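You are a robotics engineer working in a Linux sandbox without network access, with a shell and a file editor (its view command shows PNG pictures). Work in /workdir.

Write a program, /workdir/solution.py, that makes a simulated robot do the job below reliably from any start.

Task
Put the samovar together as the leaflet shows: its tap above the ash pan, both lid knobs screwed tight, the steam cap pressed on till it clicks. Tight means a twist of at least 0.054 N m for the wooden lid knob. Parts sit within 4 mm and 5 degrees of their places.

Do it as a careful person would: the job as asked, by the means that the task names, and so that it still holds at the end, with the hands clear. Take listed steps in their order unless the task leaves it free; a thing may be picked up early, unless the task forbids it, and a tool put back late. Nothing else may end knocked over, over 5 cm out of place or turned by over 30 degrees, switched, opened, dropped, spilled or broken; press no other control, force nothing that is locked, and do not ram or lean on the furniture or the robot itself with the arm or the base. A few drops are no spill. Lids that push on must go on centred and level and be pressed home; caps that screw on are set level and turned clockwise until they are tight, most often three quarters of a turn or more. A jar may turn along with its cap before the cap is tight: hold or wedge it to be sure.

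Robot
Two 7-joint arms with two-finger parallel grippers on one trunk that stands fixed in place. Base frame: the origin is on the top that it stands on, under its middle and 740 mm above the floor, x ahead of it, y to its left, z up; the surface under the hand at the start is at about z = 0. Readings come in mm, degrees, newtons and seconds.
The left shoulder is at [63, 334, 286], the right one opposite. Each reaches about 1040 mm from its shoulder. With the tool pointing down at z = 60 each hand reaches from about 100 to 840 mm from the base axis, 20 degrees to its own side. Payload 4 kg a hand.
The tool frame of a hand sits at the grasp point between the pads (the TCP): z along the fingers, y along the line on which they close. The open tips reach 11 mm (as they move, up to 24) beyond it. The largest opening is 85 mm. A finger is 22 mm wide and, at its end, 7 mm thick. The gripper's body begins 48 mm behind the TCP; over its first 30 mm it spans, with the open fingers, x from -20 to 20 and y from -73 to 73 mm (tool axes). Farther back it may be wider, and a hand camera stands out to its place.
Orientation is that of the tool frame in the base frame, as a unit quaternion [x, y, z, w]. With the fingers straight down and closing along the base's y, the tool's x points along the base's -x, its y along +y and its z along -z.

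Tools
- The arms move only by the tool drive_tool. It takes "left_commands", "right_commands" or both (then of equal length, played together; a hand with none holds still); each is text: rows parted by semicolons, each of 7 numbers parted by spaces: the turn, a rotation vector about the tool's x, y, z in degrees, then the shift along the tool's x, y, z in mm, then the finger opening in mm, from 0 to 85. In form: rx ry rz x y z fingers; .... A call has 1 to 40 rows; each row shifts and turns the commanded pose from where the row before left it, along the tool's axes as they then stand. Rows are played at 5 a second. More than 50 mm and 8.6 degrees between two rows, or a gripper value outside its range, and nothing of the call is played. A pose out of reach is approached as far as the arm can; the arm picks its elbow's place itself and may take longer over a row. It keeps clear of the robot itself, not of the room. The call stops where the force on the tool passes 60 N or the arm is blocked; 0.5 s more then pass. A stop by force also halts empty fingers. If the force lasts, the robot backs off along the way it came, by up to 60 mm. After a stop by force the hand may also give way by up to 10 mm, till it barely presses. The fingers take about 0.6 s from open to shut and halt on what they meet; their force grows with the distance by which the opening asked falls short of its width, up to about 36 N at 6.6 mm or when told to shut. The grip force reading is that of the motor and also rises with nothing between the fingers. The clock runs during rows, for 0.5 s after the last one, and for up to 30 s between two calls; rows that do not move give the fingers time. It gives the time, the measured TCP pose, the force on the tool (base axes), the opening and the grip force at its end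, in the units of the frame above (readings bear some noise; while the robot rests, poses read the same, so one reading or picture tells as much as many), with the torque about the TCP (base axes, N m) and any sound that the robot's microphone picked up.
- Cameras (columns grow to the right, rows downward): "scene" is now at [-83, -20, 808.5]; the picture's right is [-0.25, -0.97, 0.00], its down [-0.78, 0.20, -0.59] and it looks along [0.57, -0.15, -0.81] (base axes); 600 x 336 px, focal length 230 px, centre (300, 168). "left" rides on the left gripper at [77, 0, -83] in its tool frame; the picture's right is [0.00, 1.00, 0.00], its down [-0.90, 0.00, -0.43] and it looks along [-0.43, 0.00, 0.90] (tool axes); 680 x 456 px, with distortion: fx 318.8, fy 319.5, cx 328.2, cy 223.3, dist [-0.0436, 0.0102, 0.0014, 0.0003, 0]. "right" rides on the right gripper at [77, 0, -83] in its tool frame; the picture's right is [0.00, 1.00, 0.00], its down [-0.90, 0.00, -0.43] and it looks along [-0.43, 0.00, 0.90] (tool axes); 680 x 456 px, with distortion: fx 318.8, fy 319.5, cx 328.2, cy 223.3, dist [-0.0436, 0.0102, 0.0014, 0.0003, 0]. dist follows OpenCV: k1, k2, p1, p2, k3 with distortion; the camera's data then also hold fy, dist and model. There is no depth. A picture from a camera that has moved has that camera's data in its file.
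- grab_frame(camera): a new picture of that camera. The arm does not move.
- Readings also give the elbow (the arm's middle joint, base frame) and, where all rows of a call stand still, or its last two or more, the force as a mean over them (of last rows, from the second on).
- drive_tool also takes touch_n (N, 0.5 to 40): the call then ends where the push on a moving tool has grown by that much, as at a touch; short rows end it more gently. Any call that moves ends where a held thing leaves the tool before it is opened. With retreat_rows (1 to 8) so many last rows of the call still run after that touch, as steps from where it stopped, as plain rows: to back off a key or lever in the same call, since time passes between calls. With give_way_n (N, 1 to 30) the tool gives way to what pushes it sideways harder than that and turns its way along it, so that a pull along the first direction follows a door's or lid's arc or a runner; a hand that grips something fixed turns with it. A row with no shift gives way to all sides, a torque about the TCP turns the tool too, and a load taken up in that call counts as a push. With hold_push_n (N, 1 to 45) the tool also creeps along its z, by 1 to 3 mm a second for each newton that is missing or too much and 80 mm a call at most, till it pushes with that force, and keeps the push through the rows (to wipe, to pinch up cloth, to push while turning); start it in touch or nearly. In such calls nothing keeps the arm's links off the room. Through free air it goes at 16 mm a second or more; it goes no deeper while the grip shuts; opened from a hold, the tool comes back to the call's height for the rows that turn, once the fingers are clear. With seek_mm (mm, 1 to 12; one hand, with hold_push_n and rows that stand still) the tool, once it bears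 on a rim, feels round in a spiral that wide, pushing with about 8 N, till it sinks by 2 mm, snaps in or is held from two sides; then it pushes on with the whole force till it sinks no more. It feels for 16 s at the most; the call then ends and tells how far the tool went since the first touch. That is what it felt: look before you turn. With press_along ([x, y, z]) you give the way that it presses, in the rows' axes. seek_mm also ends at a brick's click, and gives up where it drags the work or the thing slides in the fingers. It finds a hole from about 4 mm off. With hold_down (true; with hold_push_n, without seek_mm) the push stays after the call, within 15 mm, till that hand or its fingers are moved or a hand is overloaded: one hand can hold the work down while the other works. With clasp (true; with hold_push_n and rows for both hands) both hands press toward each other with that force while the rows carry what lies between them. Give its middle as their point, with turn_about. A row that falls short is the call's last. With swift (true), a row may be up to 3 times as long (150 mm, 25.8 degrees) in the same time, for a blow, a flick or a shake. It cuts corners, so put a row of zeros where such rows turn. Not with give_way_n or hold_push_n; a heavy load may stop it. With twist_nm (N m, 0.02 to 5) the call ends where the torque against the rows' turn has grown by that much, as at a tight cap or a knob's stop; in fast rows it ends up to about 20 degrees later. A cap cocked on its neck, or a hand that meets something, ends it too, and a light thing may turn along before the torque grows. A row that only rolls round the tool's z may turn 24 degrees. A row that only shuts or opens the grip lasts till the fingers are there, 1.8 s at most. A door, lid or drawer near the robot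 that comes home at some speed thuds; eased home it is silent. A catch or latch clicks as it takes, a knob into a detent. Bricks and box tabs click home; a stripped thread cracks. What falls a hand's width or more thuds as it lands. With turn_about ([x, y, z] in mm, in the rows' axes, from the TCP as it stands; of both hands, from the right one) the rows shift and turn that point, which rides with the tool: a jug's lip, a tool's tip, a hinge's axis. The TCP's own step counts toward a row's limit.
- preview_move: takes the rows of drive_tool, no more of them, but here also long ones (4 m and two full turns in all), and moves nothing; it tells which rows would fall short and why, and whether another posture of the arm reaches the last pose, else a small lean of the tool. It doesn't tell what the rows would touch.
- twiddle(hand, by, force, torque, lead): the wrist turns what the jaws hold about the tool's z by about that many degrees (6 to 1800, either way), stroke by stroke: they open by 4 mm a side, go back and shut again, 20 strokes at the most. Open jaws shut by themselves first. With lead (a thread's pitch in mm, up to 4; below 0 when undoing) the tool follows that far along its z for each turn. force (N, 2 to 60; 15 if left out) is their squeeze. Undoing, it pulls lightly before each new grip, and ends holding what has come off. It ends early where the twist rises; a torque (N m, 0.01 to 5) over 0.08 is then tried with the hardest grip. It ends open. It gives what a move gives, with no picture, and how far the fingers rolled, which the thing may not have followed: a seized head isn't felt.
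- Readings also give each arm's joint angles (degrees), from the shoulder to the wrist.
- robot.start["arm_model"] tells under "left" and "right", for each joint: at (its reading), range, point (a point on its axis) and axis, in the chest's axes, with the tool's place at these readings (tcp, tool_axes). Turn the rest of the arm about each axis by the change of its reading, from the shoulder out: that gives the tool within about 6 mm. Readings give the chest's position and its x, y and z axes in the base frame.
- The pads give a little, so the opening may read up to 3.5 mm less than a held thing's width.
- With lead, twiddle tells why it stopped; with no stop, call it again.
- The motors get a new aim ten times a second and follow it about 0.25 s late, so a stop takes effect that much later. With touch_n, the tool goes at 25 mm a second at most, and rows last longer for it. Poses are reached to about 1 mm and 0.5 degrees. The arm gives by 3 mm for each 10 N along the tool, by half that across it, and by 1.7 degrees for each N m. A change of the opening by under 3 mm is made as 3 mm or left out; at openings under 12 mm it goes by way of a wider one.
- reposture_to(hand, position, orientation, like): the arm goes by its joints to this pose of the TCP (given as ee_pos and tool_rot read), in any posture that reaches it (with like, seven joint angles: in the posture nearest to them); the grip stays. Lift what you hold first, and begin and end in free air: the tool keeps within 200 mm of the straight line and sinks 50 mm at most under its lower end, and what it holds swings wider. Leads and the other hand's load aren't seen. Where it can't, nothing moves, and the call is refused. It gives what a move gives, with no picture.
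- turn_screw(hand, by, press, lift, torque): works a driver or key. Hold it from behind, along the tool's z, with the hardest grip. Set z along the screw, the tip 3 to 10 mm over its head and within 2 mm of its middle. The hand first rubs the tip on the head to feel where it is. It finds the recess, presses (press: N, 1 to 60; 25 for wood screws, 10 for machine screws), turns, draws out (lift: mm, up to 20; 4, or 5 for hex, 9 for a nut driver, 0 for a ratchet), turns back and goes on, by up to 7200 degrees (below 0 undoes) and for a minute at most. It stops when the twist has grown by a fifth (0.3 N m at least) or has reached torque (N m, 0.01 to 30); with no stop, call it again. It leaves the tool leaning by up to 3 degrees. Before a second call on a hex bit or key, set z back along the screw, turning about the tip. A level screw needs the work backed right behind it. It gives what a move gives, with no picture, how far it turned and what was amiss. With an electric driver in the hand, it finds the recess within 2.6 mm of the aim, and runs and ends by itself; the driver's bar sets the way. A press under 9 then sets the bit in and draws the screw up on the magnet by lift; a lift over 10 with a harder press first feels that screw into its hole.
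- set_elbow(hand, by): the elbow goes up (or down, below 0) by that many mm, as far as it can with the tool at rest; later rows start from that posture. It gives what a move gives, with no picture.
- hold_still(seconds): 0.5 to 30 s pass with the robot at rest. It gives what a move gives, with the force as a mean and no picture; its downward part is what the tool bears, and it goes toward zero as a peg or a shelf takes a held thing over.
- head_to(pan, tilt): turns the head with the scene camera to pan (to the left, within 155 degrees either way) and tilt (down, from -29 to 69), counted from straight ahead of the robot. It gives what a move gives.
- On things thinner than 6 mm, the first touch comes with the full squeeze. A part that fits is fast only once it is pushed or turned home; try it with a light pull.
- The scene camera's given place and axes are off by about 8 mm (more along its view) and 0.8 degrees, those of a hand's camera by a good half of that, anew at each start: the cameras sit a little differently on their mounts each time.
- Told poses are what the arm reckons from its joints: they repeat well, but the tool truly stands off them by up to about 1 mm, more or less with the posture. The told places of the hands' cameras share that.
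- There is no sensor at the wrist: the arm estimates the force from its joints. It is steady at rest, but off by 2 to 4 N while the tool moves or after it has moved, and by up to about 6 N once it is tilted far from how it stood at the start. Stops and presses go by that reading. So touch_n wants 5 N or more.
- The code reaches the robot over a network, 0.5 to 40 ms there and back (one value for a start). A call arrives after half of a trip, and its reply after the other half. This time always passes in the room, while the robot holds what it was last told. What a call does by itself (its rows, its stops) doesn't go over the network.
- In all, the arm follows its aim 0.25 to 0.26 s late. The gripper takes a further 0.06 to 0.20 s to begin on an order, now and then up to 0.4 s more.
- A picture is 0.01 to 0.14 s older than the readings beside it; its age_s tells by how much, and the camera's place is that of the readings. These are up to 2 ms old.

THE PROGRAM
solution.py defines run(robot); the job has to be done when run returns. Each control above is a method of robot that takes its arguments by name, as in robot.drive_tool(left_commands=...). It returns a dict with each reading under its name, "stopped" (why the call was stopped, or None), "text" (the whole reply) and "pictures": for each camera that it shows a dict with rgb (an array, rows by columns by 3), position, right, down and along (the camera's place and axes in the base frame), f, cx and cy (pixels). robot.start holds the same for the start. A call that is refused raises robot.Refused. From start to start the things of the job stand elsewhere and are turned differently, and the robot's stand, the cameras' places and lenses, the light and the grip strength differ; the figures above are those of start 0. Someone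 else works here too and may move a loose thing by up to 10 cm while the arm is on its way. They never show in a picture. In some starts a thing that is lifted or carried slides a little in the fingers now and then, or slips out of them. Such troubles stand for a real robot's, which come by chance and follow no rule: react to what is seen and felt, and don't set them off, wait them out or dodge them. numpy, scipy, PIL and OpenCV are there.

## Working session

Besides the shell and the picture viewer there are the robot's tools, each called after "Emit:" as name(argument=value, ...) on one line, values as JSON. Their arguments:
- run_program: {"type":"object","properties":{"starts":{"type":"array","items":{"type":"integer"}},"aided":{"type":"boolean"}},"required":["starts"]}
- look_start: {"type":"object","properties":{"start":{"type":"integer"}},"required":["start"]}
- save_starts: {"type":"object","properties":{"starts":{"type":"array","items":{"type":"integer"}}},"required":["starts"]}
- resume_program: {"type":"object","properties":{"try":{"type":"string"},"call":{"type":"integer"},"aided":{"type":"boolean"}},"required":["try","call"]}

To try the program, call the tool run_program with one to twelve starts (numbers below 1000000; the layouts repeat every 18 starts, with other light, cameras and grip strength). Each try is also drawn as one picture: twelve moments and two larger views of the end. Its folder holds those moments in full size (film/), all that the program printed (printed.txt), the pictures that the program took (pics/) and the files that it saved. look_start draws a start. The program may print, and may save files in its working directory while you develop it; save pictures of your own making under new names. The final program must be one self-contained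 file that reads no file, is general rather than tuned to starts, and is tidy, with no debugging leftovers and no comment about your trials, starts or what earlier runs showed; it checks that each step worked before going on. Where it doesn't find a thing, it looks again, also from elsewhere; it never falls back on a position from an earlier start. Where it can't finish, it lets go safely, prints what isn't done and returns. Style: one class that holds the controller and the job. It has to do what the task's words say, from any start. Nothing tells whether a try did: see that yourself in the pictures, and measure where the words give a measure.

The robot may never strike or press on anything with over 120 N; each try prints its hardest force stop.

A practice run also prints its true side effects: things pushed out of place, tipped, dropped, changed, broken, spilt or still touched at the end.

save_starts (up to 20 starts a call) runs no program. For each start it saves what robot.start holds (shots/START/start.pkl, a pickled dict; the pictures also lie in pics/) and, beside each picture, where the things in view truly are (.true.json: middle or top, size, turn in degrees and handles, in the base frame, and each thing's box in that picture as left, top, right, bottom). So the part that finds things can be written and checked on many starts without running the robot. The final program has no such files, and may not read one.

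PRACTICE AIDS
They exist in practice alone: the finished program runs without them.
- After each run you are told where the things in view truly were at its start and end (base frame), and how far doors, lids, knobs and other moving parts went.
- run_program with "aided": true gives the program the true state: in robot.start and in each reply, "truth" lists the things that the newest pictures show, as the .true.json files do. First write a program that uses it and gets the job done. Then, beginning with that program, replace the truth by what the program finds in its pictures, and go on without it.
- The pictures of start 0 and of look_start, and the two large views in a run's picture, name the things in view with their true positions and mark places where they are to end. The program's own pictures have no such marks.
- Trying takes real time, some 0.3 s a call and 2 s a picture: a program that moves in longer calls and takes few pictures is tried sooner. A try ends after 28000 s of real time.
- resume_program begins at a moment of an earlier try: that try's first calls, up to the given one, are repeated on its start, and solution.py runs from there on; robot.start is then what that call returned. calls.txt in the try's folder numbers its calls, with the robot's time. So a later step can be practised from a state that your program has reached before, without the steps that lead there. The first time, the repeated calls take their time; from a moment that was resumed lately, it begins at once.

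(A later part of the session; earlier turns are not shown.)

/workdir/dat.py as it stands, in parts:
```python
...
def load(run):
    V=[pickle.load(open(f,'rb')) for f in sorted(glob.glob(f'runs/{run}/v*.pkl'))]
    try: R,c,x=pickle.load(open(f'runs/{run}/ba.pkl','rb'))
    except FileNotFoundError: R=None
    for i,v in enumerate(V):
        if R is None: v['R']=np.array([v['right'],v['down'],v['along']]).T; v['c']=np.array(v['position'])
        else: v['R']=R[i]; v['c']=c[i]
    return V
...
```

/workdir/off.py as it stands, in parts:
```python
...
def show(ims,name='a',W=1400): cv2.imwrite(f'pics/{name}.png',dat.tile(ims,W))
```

Emit:
run_program(starts=[0,2,5,6,8], aided=true)

```text
start 0: the program ran to its end; ended at 424 s after 161 calls; force stops 0; side effects: none; picture: runs/013_start0/film.png
truly, at the start (base frame, mm): samovar foot middle [506.0, -165.0, 42.0], turned 58.0 degrees; fire grate middle [609.0, -456.0, 22.0], turned 89.0 degrees; samovar boiler middle [449.0, -428.0, 71.0], turned 89.0 degrees; flue pipe middle [388.0, -564.0, 83.0], turned 89.0 degrees; boiler lid middle [445.0, 39.0, 19.0], turned 90.0 degrees; teapot crown middle [575.0, 13.0, 29.0], turned 90.0 degrees; porcelain teapot middle [521.0, 193.0, 41.0], turned 180.0 degrees; tea strainer middle [646.0, 172.0, 29.0], turned 90.0 degrees; teapot lid middle [400.0, 194.0, 23.0], turned 90.0 degrees; ash pan middle [610.0, -351.0, 21.0], turned 89.0 degrees; tap plug middle [485.0, -569.0, 35.0], turned 89.0 degrees; wooden lid knob middle [650.0, -13.0, 21.0], turned 90.0 degrees; wooden lid knob middle [650.0, 42.0, 21.0], turned 90.0 degrees; steam cap middle [651.0, 97.0, 17.0], turned 90.0 degrees; boiler board middle [501.0, -454.0, 11.0], turned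 89.0 degrees; samovar leaflet middle [206.0, 71.0, 133.0], turned 93.0 degrees
truly, at the end (base frame, mm): samovar foot middle [506.0, -165.0, 42.0], turned 58.0 degrees; fire grate middle [609.0, -456.0, 22.0], turned 89.0 degrees; samovar boiler middle [530.0, -180.0, 135.0], turned 58.0 degrees; flue pipe middle [508.0, -165.0, 167.0], turned 58.0 degrees; boiler lid middle [507.0, -165.0, 201.0], turned 49.0 degrees; teapot crown middle [575.0, 13.0, 29.0], turned 90.0 degrees; porcelain teapot middle [521.0, 193.0, 41.0], turned 180.0 degrees; tea strainer middle [646.0, 172.0, 29.0], turned 90.0 degrees; teapot lid middle [400.0, 194.0, 23.0], turned 90.0 degrees; ash pan middle [610.0, -351.0, 21.0], turned 89.0 degrees; tap plug middle [485.0, -569.0, 35.0], turned 89.0 degrees; wooden lid knob middle [476.0, -201.0, 216.0], turned 94.0 degrees; wooden lid knob middle [650.0, 42.0, 21.0], turned 90.0 degrees; steam cap middle [651.0, 97.0, 17.0], turned 90.0 degrees; boiler board middle [501.0, -454.0, 11.0], turned 89.0 degrees; teapot board middle [526.0, 113.0, 4.0], turned 90.0 degrees
161 wall {'drive_tool': 1002, 'reposture_to': 455, 'grab_frame': 131, 'twiddle': 2622} cpu 6 at 15:51:02

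start 2: the program ran to its end; ended at 55 s after 50 calls; force stops 0; side effects: hw sam boiler is still touched; picture: runs/013_start2/film.png
truly, at the start (base frame, mm): samovar foot middle [474.0, -212.0, 42.0], turned 100.0 degrees; fire grate middle [614.0, -462.0, 22.0], turned 90.0 degrees; samovar boiler middle [453.0, -437.0, 71.0], turned 90.0 degrees; flue pipe middle [394.0, -575.0, 83.0], turned 90.0 degrees; boiler lid middle [443.0, 16.0, 19.0], turned 90.0 degrees; teapot crown middle [573.0, -9.0, 29.0], turned 90.0 degrees; porcelain teapot middle [519.0, 171.0, 41.0], turned 180.0 degrees; tea strainer middle [643.0, 151.0, 29.0], turned 90.0 degrees; teapot lid middle [397.0, 171.0, 23.0], turned 90.0 degrees; ash pan middle [613.0, -357.0, 21.0], turned 90.0 degrees; tap plug middle [491.0, -577.0, 35.0], turned 90.0 degrees; wooden lid knob middle [648.0, -34.0, 21.0], turned 90.0 degrees; wooden lid knob middle [648.0, 21.0, 21.0], turned 90.0 degrees; steam cap middle [648.0, 76.0, 17.0], turned 90.0 degrees; boiler board middle [506.0, -462.0, 11.0], turned 90.0 degrees; teapot board middle [523.0, 91.0, 4.0], turned 90.0 degrees
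truly, at the end (base frame, mm): samovar foot middle [474.0, -212.0, 42.0], turned 100.0 degrees; fire grate middle [614.0, -462.0, 22.0], turned 90.0 degrees; samovar boiler middle [501.0, -207.0, 135.0], turned 101.0 degrees; boiler lid middle [443.0, 16.0, 19.0], turned 90.0 degrees; teapot crown middle [573.0, -9.0, 29.0], turned 90.0 degrees; porcelain teapot middle [519.0, 171.0, 41.0], turned 180.0 degrees; tea strainer middle [643.0, 151.0, 29.0], turned 90.0 degrees; teapot lid middle [397.0, 171.0, 23.0], turned 90.0 degrees; ash pan middle [613.0, -357.0, 21.0], turned 90.0 degrees; wooden lid knob middle [648.0, -34.0, 21.0], turned 90.0 degrees; wooden lid knob middle [648.0, 21.0, 21.0], turned 90.0 degrees; steam cap middle [648.0, 76.0, 17.0], turned 90.0 degrees; boiler board middle [506.0, -462.0, 11.0], turned 90.0 degrees; samovar leaflet middle [196.0, 66.0, 133.0], turned 88.0 degrees; teapot board middle [523.0, 91.0, 4.0], turned 90.0 degrees
50 wall {'drive_tool': 379, 'reposture_to': 193, 'grab_frame': 63} cpu 3 at 14:51:17

start 5: the program ran to its end; ended at 367 s after 153 calls; force stops 0; side effects: none; picture: runs/013_start5/film.png
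truly, at the start (base frame, mm): samovar foot middle [378.0, 84.0, 42.0], turned 56.0 degrees; fire grate middle [268.0, -197.0, 22.0], turned 46.0 degrees; samovar boiler middle [171.0, -66.0, 71.0], turned 46.0 degrees; flue pipe middle [33.0, -122.0, 83.0], turned 46.0 degrees; boiler lid middle [469.0, 257.0, 19.0], turned 52.0 degrees; teapot crown middle [556.0, 157.0, 29.0], turned 52.0 degrees; porcelain teapot middle [624.0, 333.0, 41.0], turned 142.0 degrees; tea strainer middle [710.0, 239.0, 29.0], turned 52.0 degrees; teapot lid middle [529.0, 407.0, 23.0], turned 52.0 degrees; ash pan middle [341.0, -121.0, 21.0], turned 46.0 degrees; tap plug middle [100.0, -192.0, 35.0], turned 46.0 degrees; wooden lid knob middle [599.0, 91.0, 21.0], turned 52.0 degrees; wooden lid knob middle [634.0, 134.0, 21.0], turned 52.0 degrees; steam cap middle [668.0, 177.0, 17.0], turned 52.0 degrees; samovar leaflet middle [374.0, 519.0, 133.0], turned 43.0 degrees; teapot board middle [579.0, 267.0, 4.0], turned 52.0 degrees
truly, at the end (base frame, mm): samovar foot middle [378.0, 84.0, 42.0], turned 56.0 degrees; fire grate middle [268.0, -197.0, 22.0], turned 46.0 degrees; samovar boiler middle [401.0, 69.0, 135.0], turned 55.0 degrees; flue pipe middle [379.0, 84.0, 167.0], turned 55.0 degrees; boiler lid middle [379.0, 85.0, 201.0], turned 54.0 degrees; teapot crown middle [556.0, 157.0, 29.0], turned 52.0 degrees; porcelain teapot middle [624.0, 333.0, 41.0], turned 142.0 degrees; tea strainer middle [710.0, 239.0, 29.0], turned 52.0 degrees; teapot lid middle [529.0, 407.0, 23.0], turned 52.0 degrees; ash pan middle [341.0, -121.0, 21.0], turned 46.0 degrees; tap plug middle [100.0, -192.0, 35.0], turned 46.0 degrees; wooden lid knob middle [351.0, 47.0, 216.0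], turned 94.0 degrees; wooden lid knob middle [634.0, 134.0, 21.0], turned 52.0 degrees; steam cap middle [668.0, 177.0, 17.0], turned 52.0 degrees; boiler board middle [191.0, -121.0, 11.0], turned 46.0 degrees; teapot board middle [579.0, 267.0, 4.0], turned 52.0 degrees
153 wall {'drive_tool': 859, 'reposture_to': 478, 'grab_frame': 116, 'twiddle': 1868} cpu 7 at 15:38:47

start 6: the program ran to its end; ended at 111 s after 59 calls; force stops 0; side effects: none; picture: runs/013_start6/film.png
truly, at the start (base frame, mm): samovar foot middle [474.0, -153.0, 42.0], turned 97.0 degrees; fire grate middle [611.0, -449.0, 22.0], turned 91.0 degrees; samovar boiler middle [450.0, -426.0, 71.0], turned 91.0 degrees; flue pipe middle [392.0, -564.0, 83.0], turned 91.0 degrees; boiler lid middle [443.0, 37.0, 19.0], turned 88.0 degrees; teapot crown middle [572.0, 6.0, 29.0], turned 88.0 degrees; porcelain teapot middle [524.0, 188.0, 41.0], turned 178.0 degrees; tea strainer middle [648.0, 163.0, 29.0], turned 88.0 degrees; teapot lid middle [403.0, 193.0, 23.0], turned 88.0 degrees; ash pan middle [608.0, -344.0, 21.0], turned 91.0 degrees; tap plug middle [489.0, -566.0, 35.0], turned 91.0 degrees; wooden lid knob middle [646.0, -22.0, 21.0], turned 88.0 degrees; wooden lid knob middle [648.0, 33.0, 21.0], turned 88.0 degrees; steam cap middle [650.0, 88.0, 17.0], turned 88.0 degrees; boiler board middle [503.0, -450.0, 11.0], turned 91.0 degrees; samovar leaflet middle [237.0, 56.0, 133.0], turned 87.0 degrees
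truly, at the end (base frame, mm): samovar foot middle [474.0, -153.0, 42.0], turned 97.0 degrees; fire grate middle [611.0, -449.0, 22.0], turned 91.0 degrees; samovar boiler middle [450.0, -426.0, 71.0], turned 91.0 degrees; flue pipe middle [392.0, -564.0, 83.0], turned 91.0 degrees; boiler lid middle [443.0, 37.0, 19.0], turned 88.0 degrees; teapot crown middle [572.0, 6.0, 29.0], turned 88.0 degrees; porcelain teapot middle [515.0, 190.0, 41.0], turned 178.0 degrees; tea strainer middle [648.0, 163.0, 29.0], turned 88.0 degrees; teapot lid middle [403.0, 193.0, 23.0], turned 88.0 degrees; ash pan middle [608.0, -344.0, 21.0], turned 91.0 degrees; wooden lid knob middle [646.0, -22.0, 21.0], turned 88.0 degrees; wooden lid knob middle [648.0, 33.0, 21.0], turned 88.0 degrees; steam cap middle [650.0, 88.0, 17.0], turned 88.0 degrees; teapot board middle [526.0, 108.0, 4.0], turned 88.0 degrees; samovar leaflet middle [237.0, 56.0, 133.0], turned 87.0 degrees
59 wall {'drive_tool': 386, 'reposture_to': 402, 'grab_frame': 52, 'hold_still': 132} cpu 4 at 14:56:57

start 8: the program ran to its end; ended at 57 s after 50 calls; force stops 0; side effects: hw sam boiler is still touched; picture: runs/013_start8/film.png
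truly, at the start (base frame, mm): samovar foot middle [502.0, -192.0, 42.0], turned 99.0 degrees; fire grate middle [618.0, -449.0, 22.0], turned 95.0 degrees; samovar boiler middle [456.0, -438.0, 71.0], turned 95.0 degrees; flue pipe middle [408.0, -579.0, 83.0], turned 95.0 degrees; boiler lid middle [435.0, 15.0, 19.0], turned 90.0 degrees; teapot crown middle [565.0, -10.0, 29.0], turned 90.0 degrees; porcelain teapot middle [510.0, 170.0, 41.0], turned 180.0 degrees; tea strainer middle [635.0, 150.0, 29.0], turned 90.0 degrees; teapot lid middle [389.0, 170.0, 23.0], turned 90.0 degrees; ash pan middle [608.0, -345.0, 21.0], turned 95.0 degrees; tap plug middle [505.0, -574.0, 35.0], turned 95.0 degrees; wooden lid knob middle [640.0, -35.0, 21.0], turned 90.0 degrees; wooden lid knob middle [640.0, 20.0, 21.0], turned 90.0 degrees; steam cap middle [640.0, 75.0, 17.0], turned 90.0 degrees; boiler board middle [511.0, -458.0, 11.0], turned 95.0 degrees; samovar leaflet middle [227.0, 79.0, 133.0], turned 86.0 degrees
truly, at the end (base frame, mm): samovar foot middle [501.0, -192.0, 42.0], turned 99.0 degrees; fire grate middle [618.0, -449.0, 22.0], turned 95.0 degrees; samovar boiler middle [530.0, -187.0, 135.0], turned 99.0 degrees; boiler lid middle [435.0, 15.0, 19.0], turned 90.0 degrees; teapot crown middle [565.0, -10.0, 29.0], turned 90.0 degrees; porcelain teapot middle [510.0, 170.0, 41.0], turned 180.0 degrees; tea strainer middle [635.0, 150.0, 29.0], turned 90.0 degrees; teapot lid middle [389.0, 170.0, 23.0], turned 90.0 degrees; ash pan middle [608.0, -345.0, 21.0], turned 95.0 degrees; wooden lid knob middle [640.0, -35.0, 21.0], turned 90.0 degrees; wooden lid knob middle [640.0, 20.0, 21.0], turned 90.0 degrees; steam cap middle [640.0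, 75.0, 17.0], turned 90.0 degrees; boiler board middle [511.0, -458.0, 11.0], turned 95.0 degrees; teapot board middle [515.0, 90.0, 4.0], turned 90.0 degrees; samovar leaflet middle [227.0, 79.0, 133.0], turned 86.0 degrees
50 wall {'drive_tool': 400, 'reposture_to': 202, 'grab_frame': 64} cpu 3 at 14:51:44
```

```bash
cd /workdir; cat > l2.sh <<'E'
#!/bin/bash
grep -E "${2:-.}" runs/$1/lines.txt | sed 's/stopped in row/row/; s/(right hand).*//; s/(left hand).*//; s/  */ /g; s/\[ /[/g; s/ \]/]/g; s/\.0\([],)]\)/\1/g; s/,//g; s/fingers rolled/r/; s/stopped: the twist at the wrist rose to the torque asked for/TIGHT/' | cut -c1-${3:-190}
E
chmod +x l2.sh; ./l2.sh 013_start8; echo; ./l2.sh 013_start2; echo; ./l2.sh 013_start6
```

```text
8 grip boiler t 19.4 [369.9 -445.5 134.4] yaw 95 F [1.2 -0.6 0.9] w 4.0 23.0 ([455 -438 71] 8 95 0) 
10 lift t 21.7 [369.3 -445.9 189.5] yaw 95 F [-1.9 -1.8 -5.9] w 4.0 23.6 ([453 -438 124] 60 95 1) 
15 front t 26.9 [443.5 -201.1 215.5] yaw 99 F [-0.2 -0.5 -5.4] w 4.0 23.4 ([527 -188 151] 88 99 0) 
17 near t 27.9 [441.7 -201.4 214.3] yaw 99 F [-0.5 -1.2 -5.3] w 4.0 23.0 ([525 -188 150] 87 99 0) 
19 step t 28.9 [441.4 -201.5 212.4] yaw 99 F [-0.4 -1.4 -5.2] w 4.0 23.1 ([525 -188 148] 85 99 0) 
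21 step t 29.8 [441.6 -201.5 211.3] yaw 99 F [-0.3 -1.5 -5.4] w 4.0 23.2 ([525 -188 147] 84 99 0) 
23 step t 31.2 [442. -201.7 209.7] yaw 99 F [1 0.3 -3.8] w 4.0 23.3 ([526 -188 145] 82 99 0) 
25 step t 32.1 [442.8 -201.2 207.6] yaw 99 F [1 -0.9 -3.8] w 4.0 23.4 ([527 -188 144] 81 99 0) 
27 step t 33.1 [442.2 -200.8 206.1] yaw 99 F [1.5 -0.4 -2.8] w 4.0 22.9 ([526 -188 143] 80 99 0) 
29 step t 34.2 [442.4 -201.2 204.3] yaw 99 F [0.9 -0.3 -3.4] w 4.0 22.8 ([527 -188 141] 78 99 1) 
31 up t 35.6 [441.8 -201.3 214.8] yaw 99 F [-0.4 0.7 -4.6] w 4.0 22.8 ([525 -188 150] 86 99 1) 
33 touch t 38.9 [442.6 -201.5 198.2] yaw 99 F [2.8 0.4 -3.1] w 4.0 23.2 ([527 -188 135] 72 99 0) row 14 
35 up t 40.9 [441.3 -201.7 220.] yaw 99 F [-0.5 -1.1 -5.5] w 4.0 23.1 ([524 -189 155] 91 99 1) 
37 far t 42.2 [448.4 -200.1 213.9] yaw 99 F [0 -1.2 -5.7] w 4.0 23.0 ([532 -187 149] 85 99 1) 
39 touch t 45.1 [448.3 -200.5 200.8] yaw 99 F [-3.3 -1.7 -2.2] w 4.3 23.4 ([531 -187 135] 70 99 1) row 11 
41 up t 47.1 [448.9 -199.5 222.6] yaw 99 F [-1.2 0 -5.4] w 4.0 23.4 ([532 -186 157] 94 99 1) 
43 side t 48.4 [446. -197.3 213.9] yaw 99 F [-2 -0.6 -4.8] w 4.0 23.1 ([530 -184 150] 86 99 1) 
45 touch t 50.2 [445.3 -196.8 209.8] yaw 99 F [-1.7 -1.1 -4.8] w 4.0 22.7 ([529 -183 145] 82 99 1) row 6 
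47 up t 52.2 [445.8 -196.5 232.2] yaw 99 F [-1.1 0.1 -5.4] w 4.0 22.9 ([530 -183 168] 105 99 0) 
50 good t 57.3 [445.7 -200.5 199.] yaw 99 F [-1 -2.4 -4.6] w 4.0 23.1 ([530 -187 135] 71 99 0) row 14 
50 wall {'drive_tool': 400 'reposture_to': 202 'grab_frame': 64} cpu 3 at 14:51:44

8 grip boiler t 19.4 [365.8 -437.2 127.1] yaw 90 F [0.8 -1.4 0.8] w 4.0 39.8 ([451 -436 71] 8 91 0) 
10 lift t 21.6 [364.5 -437.4 182.2] yaw 90 F [-0.6 0 -7.1] w 4.0 40.0 ([450 -437 125] 62 91 0) 
15 front t 26.5 [415.3 -222.4 208.] yaw 100 F [0.3 -0.9 -5.2] w 4.0 40.1 ([499 -207 151] 87 101 0) 
17 near t 27.5 [413.5 -223.1 207.4] yaw 100 F [0.9 -0.3 -5.3] w 4.0 39.7 ([498 -208 150] 87 101 0) 
19 step t 28.4 [413.1 -223. 204.9] yaw 100 F [1.3 0.2 -4.8] w 4.0 39.2 ([497 -208 148] 84 101 0) 
21 step t 29.6 [412.7 -223. 204.] yaw 100 F [1.2 -0.1 -4.9] w 4.0 39.7 ([497 -208 147] 84 101 0) 
23 step t 30.5 [413.2 -223. 202.1] yaw 100 F [1.5 -0.6 -5] w 4.0 40.2 ([498 -207 145] 82 101 0) 
25 step t 31.6 [413.4 -223.2 200.8] yaw 100 F [1.8 -0.6 -5] w 4.0 39.4 ([498 -207 144] 82 101 0) 
27 step t 32.8 [413.6 -222.9 199.] yaw 100 F [1.3 -1 -4.5] w 4.0 40.1 ([498 -207 143] 80 101 0) 
29 step t 33.8 [413.9 -223.1 197.4] yaw 100 F [2.6 -0.8 -4.9] w 4.0 39.9 ([499 -207 142] 78 101 0) 
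31 up t 35.1 [413.1 -222.7 208.2] yaw 100 F [-0.5 -0.6 -6.6] w 4.0 39.7 ([497 -207 151] 88 101 0) 
33 touch t 37.0 [413.3 -222.7 201.1] yaw 100 F [0.5 0.9 -5] w 4.0 39.6 ([498 -207 145] 82 101 0) row 7 
35 up t 39.7 [413.3 -222.7 222.8] yaw 100 F [0.8 -0.4 -6.5] w 4.0 40.1 ([497 -207 166] 102 101 0) 
37 far t 41.4 [421.5 -221.2 207.] yaw 100 F [1.4 -1.7 -6.5] w 4.0 39.8 ([506 -206 150] 87 101 0) 
39 touch t 42.9 [421.7 -221. 203.3] yaw 100 F [1 -0.9 -6.3] w 4.0 39.8 ([506 -206 146] 83 101 0) row 5 
41 up t 44.9 [421.6 -220.7 225.4] yaw 100 F [0.8 0 -6] w 4.0 39.9 ([506 -206 168] 105 101 0) 
43 side t 46.6 [417.1 -218.1 206.7] yaw 100 F [0 -0.8 -6.8] w 4.0 40.2 ([501 -202 150] 87 101 0) 
45 touch t 48.0 [416.2 -218.2 203.5] yaw 100 F [0.2 0.6 -4.8] w 4.0 39.7 ([500 -203 146] 84 101 0) row 5 
47 up t 50.0 [416.7 -218.4 225.5] yaw 100 F [-0.6 -0.2 -6.5] w 4.0 39.3 ([501 -203 169] 106 101 0) 
50 good t 55.0 [417.1 -222.1 191.4] yaw 100 F [1 0.7 -5.2] w 4.0 40.1 ([501 -207 135] 72 101 0) row 14 
50 wall {'drive_tool': 379 'reposture_to': 193 'grab_frame': 63} cpu 3 at 14:51:17

8 grip teapot t 24.9 [467.1 189.5 52.8] yaw 178 F [0.3 -0.4 0.7] w 8.1 30.6 ([524 188 41] 8 178 0) 
10 lift t 27.2 [466.2 189.6 108.2] yaw 178 F [0.1 -0.2 -4.5] w 8.1 31.0 ([524 188 96] 63 178 0) 
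12 away t 30.8 [466.5 -10.5 303.3] yaw 218 F [1.7 0.2 -2.4] w 8.1 30.8 ([512 26 292] 258 -142 0) 
14 waited t 30.8 [466.5 -10.5 303.3] yaw 218 F [1.7 0.2 -2.4] w 8.1 30.8 ([512 26 291] 258 -142 0) 
16 back t 40.0 [467. 189.7 112.3] yaw 178 F [0.4 -0.9 -0.9] w 8.1 30.7 ([524 189 101] 67 178 0) 
27 grip teapot t 56.7 [464.6 190.4 52.6] yaw 178 F [-0.2 -0.4 1.3] w 8.1 30.7 ([524 189 41] 8 178 0) 
29 lift t 58.8 [464.6 190. 107.5] yaw 178 F [1.1 -1.9 -2.2] w 8.1 30.6 ([524 188 96] 63 178 0) 
31 away t 62.5 [464.5 -10. 303.2] yaw 218 F [0.4 0 -4.1] w 8.1 30.8 ([511 27 292] 259 -142 0) 
33 waited t 62.5 [464.5 -10. 303.2] yaw 218 F [0.4 0 -4.1] w 8.1 30.8 ([511 28 292] 259 -142 0) 
35 back t 71.7 [465. 190.1 113.7] yaw 178 F [0.6 -1.5 -1.5] w 8.1 30.4 ([524 189 102] 69 178 0) 
46 grip teapot t 88.2 [466.8 190.8 59.9] yaw 178 F [-0.4 -0.2 1.7] w 8.1 30.6 ([524 189 41] 8 178 0) 
48 lift t 90.4 [466.3 190.8 115.7] yaw 178 F [1 -0.8 -4.2] w 8.1 30.3 ([523 189 97] 64 178 0) 
50 away t 94.0 [466.2 -9.5 309.7] yaw 218 F [2 -0.3 -2.6] w 8.1 31.5 ([512 27 291] 258 -142 0) 
52 waited t 94.0 [466.2 -9.5 309.7] yaw 218 F [2 -0.3 -2.6] w 8.1 31.5 ([512 28 291] 257 -142 0) 
54 back t 103.2 [466.7 191.8 120.2] yaw 178 F [1 -0.3 -0.5] w 8.1 31.4 ([524 191 96] 56 178 5) 
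59 wall {'drive_tool': 386 'reposture_to': 402 'grab_frame': 52 'hold_still': 132} cpu 4 at 14:56:57
```

```bash
cd /workdir && ./l2.sh 013_start0 . 230; ./l2.sh 013_start5 'twid|down' 230 | sed -n '1,4p;15,30p'
```

```text
8 grip boiler t 19.3 [362.3 -426.6 134.6] yaw 89 F [1.5 -1.8 0.3] w 4.1 32.9 ([448 -428 71] 8 89 0) 
10 lift t 21.8 [361.5 -427. 190.] yaw 89 F [-0.6 -0.6 -6.2] w 4.1 33.1 ([447 -429 125] 62 89 0) 
15 front t 28.2 [455.5 -133.4 215.2] yaw 58 F [-1.1 0.2 -5.4] w 4.1 32.7 ([528 -179 151] 87 58 0) 
17 insert boiler short [-0.8 0.3 -0.1] F [-0.2 -0.5 -5.1] row 14 
18 in t 32.5 [456.8 -134.6 198.8] yaw 58 F [-0.2 -0.5 -5.1] w 4.1 33.1 ([529 -180 135] 72 58 0) row 14 
22 left t 36.6 [457.5 -134.7 246.6] yaw 58 F [-0.6 -0.3 0.2] w 85.3 0.0 ([529 -180 135] 72 58 0) 
30 grip flue pipe t 48.5 [388.1 -563.9 154.7] yaw 89 F [0.1 -0.4 0.3] w 42.1 35.9 ([388 -564 83] 8 89 0) 
32 lift t 50.8 [388.2 -563.8 210.1] yaw 89 F [0.5 -0.6 -0.8] w 42.1 35.8 ([388 -564 139] 63 89 0) 
38 front t 61.0 [505.6 -165.3 256.3] yaw 58 F [-0.1 -0.6 -0.5] w 42.1 36.0 ([505 -165 185] 110 58 0) 
40 insert flue pipe short [-0.7 0. 0.1] F [0.4 -0.9 1.4] row 14 
41 in t 65.3 [505.2 -165.1 238.8] yaw 58 F [0.4 -0.9 1.4] w 42.1 35.6 ([505 -165 167] 92 58 0) row 14 
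45 left t 69.0 [505.6 -165.4 286.4] yaw 58 F [-0.5 -0.2 0.7] w 85.3 0.1 ([505 -165 167] 92 58 0) 
54 grip lid t 84.5 [445.1 39. 42.4] yaw 225 F [0.8 -0.4 1.4] w 50.0 36.0 ([445 39 19] 8 90 0) 
56 lift t 86.6 [444.9 39.2 97.7] yaw 225 F [0.1 0.1 -1.8] w 50.0 35.6 ([445 39 75] 64 90 0) 
63 front t 96.3 [506.2 -165.4 272.4] yaw 193 F [-1 0.4 -1.4] w 50.0 35.4 ([506 -165 249] 238 58 0) 
65 insert lid short [0.1 0.1 -0.3] F [0.5 0.7 1.4] row 34 
66 in t 104.6 [505.9 -165.1 224.4] yaw 193 F [0.5 0.7 1.4] w 50.0 35.4 ([506 -165 201] 190 58 0) row 34 
70 left t 108.7 [505.6 -165.2 286.8] yaw 193 F [-0.8 -0.6 -0.5] w 85.3 0.1 ([506 -165 201] 190 58 0) 
77 grip left knob t 117.9 [649.9 -13.1 40.1] yaw 270 F [0 -0.2 0.6] w 20.8 36.4 ([650 -13 21] 8 90 0) 
79 lift t 120.1 [649.8 -12.9 95.] yaw 270 F [0.1 -0.5 0.1] w 20.8 35.3 ([650 -12 76] 63 90 0) 
86 down t 130.9 [480.8 -205.2 238.4] yaw 283 F [0.2 -0.8 1.2] w 20.8 35.5 ([481 -205 219] 206 103 0) row 16 
88 twiddle 0.07 t 137.8 [481.1 -205.3 238.2] yaw 193 F [0.3 0 -0.2] w 31.6 0.0 ([482 -205 219] 206 13 0) r: 90.0 strokes: 2
91 twiddle 0.07 t 148.6 [480.8 -204.9 238.] yaw 193 F [-0.3 -0.4 0.1] w 31.6 0.2 ([481 -205 219] 206 -77 0) r: 90.0 strokes: 2
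94 twiddle 0.07 t 159.1 [480.5 -205.1 237.9] yaw 193 F [-0.3 1.2 -0.1] w 31.6 0.0 ([481 -205 219] 206 -167 0) r: 90.0 strokes: 2
97 twiddle 0.07 t 169.8 [480.5 -205. 237.3] yaw 193 F [-1.5 0.6 -0.4] w 31.6 0.2 ([481 -205 219] 206 103 0) r: 90.0 strokes: 2
100 twiddle 0.07 t 180.6 [480.6 -205.2 237.5] yaw 193 F [-0.1 0.5 -1.1] w 31.6 0.1 ([481 -205 218] 205 13 0) r: 90.0 strokes: 2
103 twiddle 0.07 t 191.5 [480.9 -204.8 236.6] yaw 193 F [0.5 -0.4 0] w 31.6 0.1 ([481 -205 218] 205 -77 0) r: 90.0 strokes: 2
106 twiddle 0.07 t 202.0 [481.1 -204.6 237.] yaw 193 F [1.1 -0.4 -0.9] w 31.6 0.1 ([481 -205 218] 205 -167 0) r: 90.0 strokes: 2
109 twiddle 0.07 t 212.7 [480.7 -204.9 236.8] yaw 193 F [-0.4 -0.3 0.1] w 31.6 0.0 ([481 -205 218] 205 104 0) r: 90.0 strokes: 2
112 twiddle 0.07 t 223.5 [480.6 -204.6 236.2] yaw 193 F [-0.4 -1 0.5] w 31.6 0.0 ([481 -205 218] 205 14 0) r: 90.0 strokes: 2
115 twiddle 0.07 t 234.3 [480.5 -205. 236.] yaw 193 F [0.5 -0.2 0.1] w 31.6 0.0 ([481 -205 217] 204 -77 0) r: 90.0 strokes: 2
118 twiddle 0.07 t 244.8 [481. -204.8 235.7] yaw 193 F [0.3 -0.7 -0.5] w 31.6 0.1 ([481 -204 217] 204 -167 0) r: 90.0 strokes: 2
121 twiddle 0.07 t 255.5 [481. -205. 235.5] yaw 193 F [0.4 0.7 -0.5] w 31.6 0.0 ([482 -205 217] 204 104 0) r: 90.0 strokes: 2
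124 twiddle 0.07 t 266.6 [481.1 -205.3 235.3] yaw 193 F [0 0.4 0.3] w 31.6 0.1 ([483 -208 217] 204 15 0) r: 90.0 strokes: 2
127 twiddle 0.07 t 277.3 [482.1 -204.9 235.5] yaw 193 F [0.1 0.2 0.7] w 31.6 0.0 ([479 -206 217] 204 -75 0) r: 90.0 strokes: 2
130 twiddle 0.07 t 288.1 [480.8 -205. 235.1] yaw 193 F [0.2 1.2 -0.7] w 31.6 0.0 ([481 -205 216] 203 -164 0) r: 90.0 strokes: 2
133 twiddle 0.07 t 305.1 [480.2 -205. 234.7] yaw 194 F [0.1 0.7 0.1] w 31.6 0.1 ([481 -205 216] 203 106 0) r: 63.0 strokes: 3 TIGHT
136 twiddle 0.07 t 319.7 [479.9 -203.4 236.8] yaw 274 F [0 -0.8 0.4] w 31.3 0.0 ([481 -204 216] 203 104 0) r: 2.0 strokes: 2 TIGHT
139 twiddle 0.07 t 332.2 [480.3 -205.4 236.] yaw 276 F [0.6 0.2 0.2] w 31.3 0.1 ([480 -203 216] 203 102 0) r: 2.0 strokes: 2 TIGHT
142 twiddle 0.10 t 344.6 [479.8 -205. 235.] yaw 278 F [-0.9 0 -0.3] w 31.6 0.0 ([480 -202 216] 203 101 0) r: 2.0 strokes: 2 TIGHT
145 twiddle 0.13 t 356.7 [480. -205. 235.8] yaw 278 F [-0.1 -0.5 0.9] w 31.6 0.1 ([480 -202 216] 203 100 0) r: 2.0 strokes: 2 TIGHT
148 twiddle 0.17 t 368.9 [479.2 -204.9 235.6] yaw 277 F [0.1 -0.4 -0.7] w 31.6 0.0 ([479 -201 216] 203 100 0) r: 2.0 strokes: 2 TIGHT
151 twiddle 0.22 t 382.6 [476.9 -204.8 236.7] yaw 253 F [-0.9 0.7 -0.8] w 31.3 0.1 ([478 -201 216] 203 97 0) r: 23.0 strokes: 2 TIGHT
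154 twiddle 0.30 t 402.3 [465.2 -191.4 242.4] yaw 215 F [-2.5 2.2 -0.9] w 31.6 0.6 ([467 -182 219] 205 63 2) r: 90.0 strokes: 3
157 twiddle 0.30 t 419.0 [467.3 -200.1 240.6] yaw 228 F [-0.6 -0.7 -0.2] w 31.3 0.3 ([468 -190 216] 203 77 0) r: 57.0 strokes: 2 TIGHT
161 left t 424.3 [480.2 -205.2 286.6] yaw 283 F [-0.1 0 0.4] w 84.8 0.1 ([476 -201 216] 203 94 0) 
161 wall {'drive_tool': 1002 'reposture_to': 455 'grab_frame': 131 'twiddle': 2622} cpu 6 at 15:51:02
90 down t 144.9 [351.2 45.6 238.2] yaw 276 F [0.4 -0.5 0.5] w 20.7 27.9 ([351 46 219] 206 96 0) row 14 
92 twiddle 0.07 t 151.9 [350.8 45.8 238.] yaw 196 F [0.7 0.3 -0.2] w 31.6 0.1 ([351 46 219] 206 16 0) r: 80.0 strokes: 2
95 twiddle 0.07 t 162.4 [350.7 46.5 238.1] yaw 196 F [0 0.5 -0.6] w 31.3 0.0 ([351 46 219] 206 -64 0) r: 80.0 strokes: 2
98 twiddle 0.07 t 172.7 [351.3 46. 237.9] yaw 196 F [0.5 -0.8 -0.4] w 29.2 0.1 ([352 46 219] 206 -143 0) r: 80.0 strokes: 2
131 twiddle 0.07 t 287.1 [351.6 45.8 235.4] yaw 196 F [0.8 -0.1 -0.1] w 31.6 0.0 ([352 46 217] 204 58 0) r: 80.0 strokes: 2
134 twiddle 0.07 t 297.5 [351.6 46.3 235.3] yaw 196 F [-0.1 -1.1 -0.8] w 31.6 0.1 ([352 46 217] 204 -21 0) r: 80.0 strokes: 2
137 twiddle 0.07 t 308.0 [351.1 46.2 235.3] yaw 196 F [0.8 0.5 0] w 29.2 0.0 ([351 46 217] 204 -98 0) r: 80.0 strokes: 2
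140 twiddle 0.07 t 318.4 [351.1 46.6 235.1] yaw 196 F [2.2 -0.4 -0.9] w 30.8 0.0 ([351 46 216] 203 -179 0) r: 80.0 strokes: 2
143 twiddle 0.07 t 335.5 [350.6 46.7 234.9] yaw 195 F [0.2 -0.7 0.8] w 31.6 0.1 ([351 46 216] 203 98 0) r: 61.0 strokes: 3 TIGHT
146 twiddle 0.07 t 350.0 [351.4 45.8 235.8] yaw 267 F [-0.2 -0.3 0.5] w 31.6 0.0 ([351 47 216] 203 95 0) r: 2.0 strokes: 2 TIGHT
149 twiddle 0.07 t 362.2 [350.7 45.6 235.] yaw 268 F [-0.3 -1.5 -0.6] w 31.6 0.1 ([351 47 216] 203 94 0) r: 2.0 strokes: 2 TIGHT
153 wall {'drive_tool': 859 'reposture_to': 478 'grab_frame': 116 'twiddle': 1868} cpu 7 at 15:38:47
```

```bash
cd /workdir && nproc && free -g | head -2
python - <<'E'
import re,numpy as np
np.set_printoptions(precision=1,suppress=True,linewidth=200)
txt=open('runs/011_start5/log.txt').read(); t0=0; q={}; tot={}; rows=[]
for m in re.finditer(r'^(\d+) (\w+) (\{.*?) -> (.*?)(?=^\d+ \w+ \{|\Z)',txt,re.S|re.M):
    t=re.search(r'time_s: (\S+)',m[4])
    if not t: continue
    t=float(t[1]); h=re.search(r"'(left|right)",m[3])[1]
    a=re.search(h+r'_joint angles: (.*)',m[4]); a=np.array(eval(a[1]))
    if m[2]=='reposture_to' and h in q: rows.append((t-t0,*np.abs(a-q[h])))
    q[h]=a; tot[m[2]]=tot.get(m[2],0)+t-t0; t0=t
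print(tot); rows=np.array(rows); print(len(rows)); print(rows[np.argsort(rows[:,1:].max(1))][::5])
E
for r in 011_start8 011_start5; do python -c "
import pickle
S=pickle.load(open('runs/$r/shots.pkl','rb')); print([(s['held'],s['hand'][0]) for s in S if s['held']])"; done
python - <<'E'
import json,glob
print(sorted({round(t['yaw']) for f in glob.glob('/workdir/shots/*/pics/*.true.json') for t in json.load(open(f))['things'] if t['name']=='samovar foot'}))
E
```

```text
2
               total        used        free      shared  buff/cache   available
Mem:               3           0           3           0           0           3
{'drive_tool': 263.0, 'reposture_to': 491.30000000000075}
104
[[  1.1   0.5   6.7   0.5   0.6   0.7   0.5   0.5]
 [  1.2   0.2   2.    0.3   7.5   0.1   9.5   0.8]
 [  1.3   0.3   2.    0.3   9.    0.3  11.    0.2]
 [  1.3   0.1   1.3   0.3  12.8   0.1  11.5   0.1]
 [  2.3  13.3  21.5   0.9  31.5   0.4  10.2  14.6]
 [  3.2  26.2  25.7   4.9  11.1  39.9  28.6  20.4]
 [  3.2  26.8  42.8   2.4  21.2   1.4  21.3  32.2]
 [  3.1  20.6  47.4   3.1  31.7   0.7  15.8   2.1]
 [  3.4  55.3  12.4   1.   22.9   0.1  35.2  46.9]
 [  4.8  65.9  15.1  12.9   5.7   0.6   4.6  54.7]
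 [  4.   69.4  17.3  11.4  10.6   1.9   2.   31. ]
 [  4.6  81.6  22.   12.3  14.7  18.1  33.5  30.1]
 [  5.4   3.9   3.    1.5   5.    8.3   6.3  89.4]
 [  5.7   1.2   2.8   6.6   3.7   7.6   5.2  94.3]
 [  5.6  19.    8.4   6.7   1.1   0.    7.3  95.7]
 [  5.9   1.8   0.5   0.5   4.9   4.5   4.3  98.2]
 [  6.    3.2   2.7   3.1  12.2   2.   13.  100. ]
 [  6.    1.1   4.7   1.8  19.    4.8  18.2 100.7]
 [  6.9   5.4  16.3  20.6  13.1  20.   40.7 118.7]
 [  7.8  81.5  33.9   9.    9.2   6.2  25.6 137.6]
 [  8.3  58.5   7.8  19.    7.2   5.2  16.  141.9]]
[('ash pan', 'r'), ('grate', 'r'), ('boiler', 'r'), ('tap plug', 'r'), ('flue pipe', 'r'), ('lid', 'r'), ('steam cap', 'r'), ('crown', 'r'), ('teapot', 'r'), ('strainer', 'r'), ('teapot lid', 'r')]
[('ash pan', 'r'), ('grate', 'l'), ('boiler', 'r'), ('tap plug', 'l'), ('flue pipe', 'l'), ('lid', 'r'), ('steam cap', 'l'), ('crown', 'r'), ('teapot', 'l'), ('strainer', 'l'), ('teapot lid', 'l')]
[56, 57, 58, 68, 73, 80, 83, 87, 88, 90, 91, 94, 97, 99, 100, 101, 104, 109]
```

```bash
cd /workdir && python -c "
from off import *
ims=[]
for st in (16,23):
  for f in sorted(glob.glob(f'runs/008_start{st}/v*.pkl')):
    v=pickle.load(open(f,'rb'))
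    if st==16: print(f,[k for k in v if k not in ('rgb','truth','right','down','along','f','fy','cx','cy','dist','model')],v.get('position'))
    ims.append(cv2.resize(v['rgb'][...,::-1],(340,228)))
show(ims[:20],W=1400)
"; cat t1.py | head -30
```

```text
runs/008_start16/v000.pkl ['position', 'age_s', 'hand', 'tag'] [-84.1 -23.4 808.4]
runs/008_start16/v001.pkl ['position', 'age_s', 'hand', 'tag', 'p', 'q', 'j', 'w'] [675.8 229.7 414.1]
runs/008_start16/v002.pkl ['position', 'age_s', 'hand', 'tag', 'p', 'q', 'j', 'w'] [495.1 260.2 414.2]
runs/008_start16/v003.pkl ['position', 'age_s', 'hand', 'tag', 'p', 'q', 'j', 'w'] [343.2 -14.1 414. ]
runs/008_start16/v004.pkl ['position', 'age_s', 'hand', 'tag', 'p', 'q', 'j', 'w'] [533.4 -13.7 414. ]
runs/008_start16/v005.pkl ['position', 'age_s', 'hand', 'tag', 'p', 'q', 'j', 'w'] [446.  500.  414.7]
runs/008_start16/v006.pkl ['position', 'age_s', 'hand', 'tag', 'p', 'q', 'j', 'w'] [ 677.6 -230.4  418.7]
runs/008_start16/v007.pkl ['position', 'age_s', 'hand', 'tag', 'p', 'q', 'j', 'w'] [ 497.1 -260.1  418.8]
runs/008_start16/v008.pkl ['position', 'age_s', 'hand', 'tag', 'p', 'q', 'j', 'w'] [343.3  16.8 418.4]
runs/008_start16/v009.pkl ['position', 'age_s', 'hand', 'tag', 'p', 'q', 'j', 'w'] [534.1  15.9 417.9]
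runs/008_start16/v010.pkl ['position', 'age_s', 'hand', 'tag', 'p', 'q', 'j', 'w'] [ 446.6 -502.3  418.8]
from off import *
V=load_run('009_start0',range(48))
tr=truths(*[v.s['truth'] for v in V.values()]); tr.pop('leaflet')
for h in HANDS:
  for sub in ('all','survey','foot'):
    vs=[v for v in V.values() if v.hand==h]; vs={'all':vs,'survey':vs[:3],'foot':vs[3:]}[sub]
    for v in vs: v.pose=v.told
    m=Record(change=np.zeros(6)); T=[track(body_of(kind_of(k)),p,STANDING) for k,p in tr.items() if sub!='foot' or k=='foot']; t=time.process_time()
    fit(T,vs,scales=(18,8,4,2,1.5,1,1,.8),mount=m); print(h,sub,m.change,round(time.process_time()-t,1))
    if sub=='all':
        for k,t in zip(tr,T): print('   ',k,round(t.score,2),int(t.seen),t.change[[0,1,2,5]])
```

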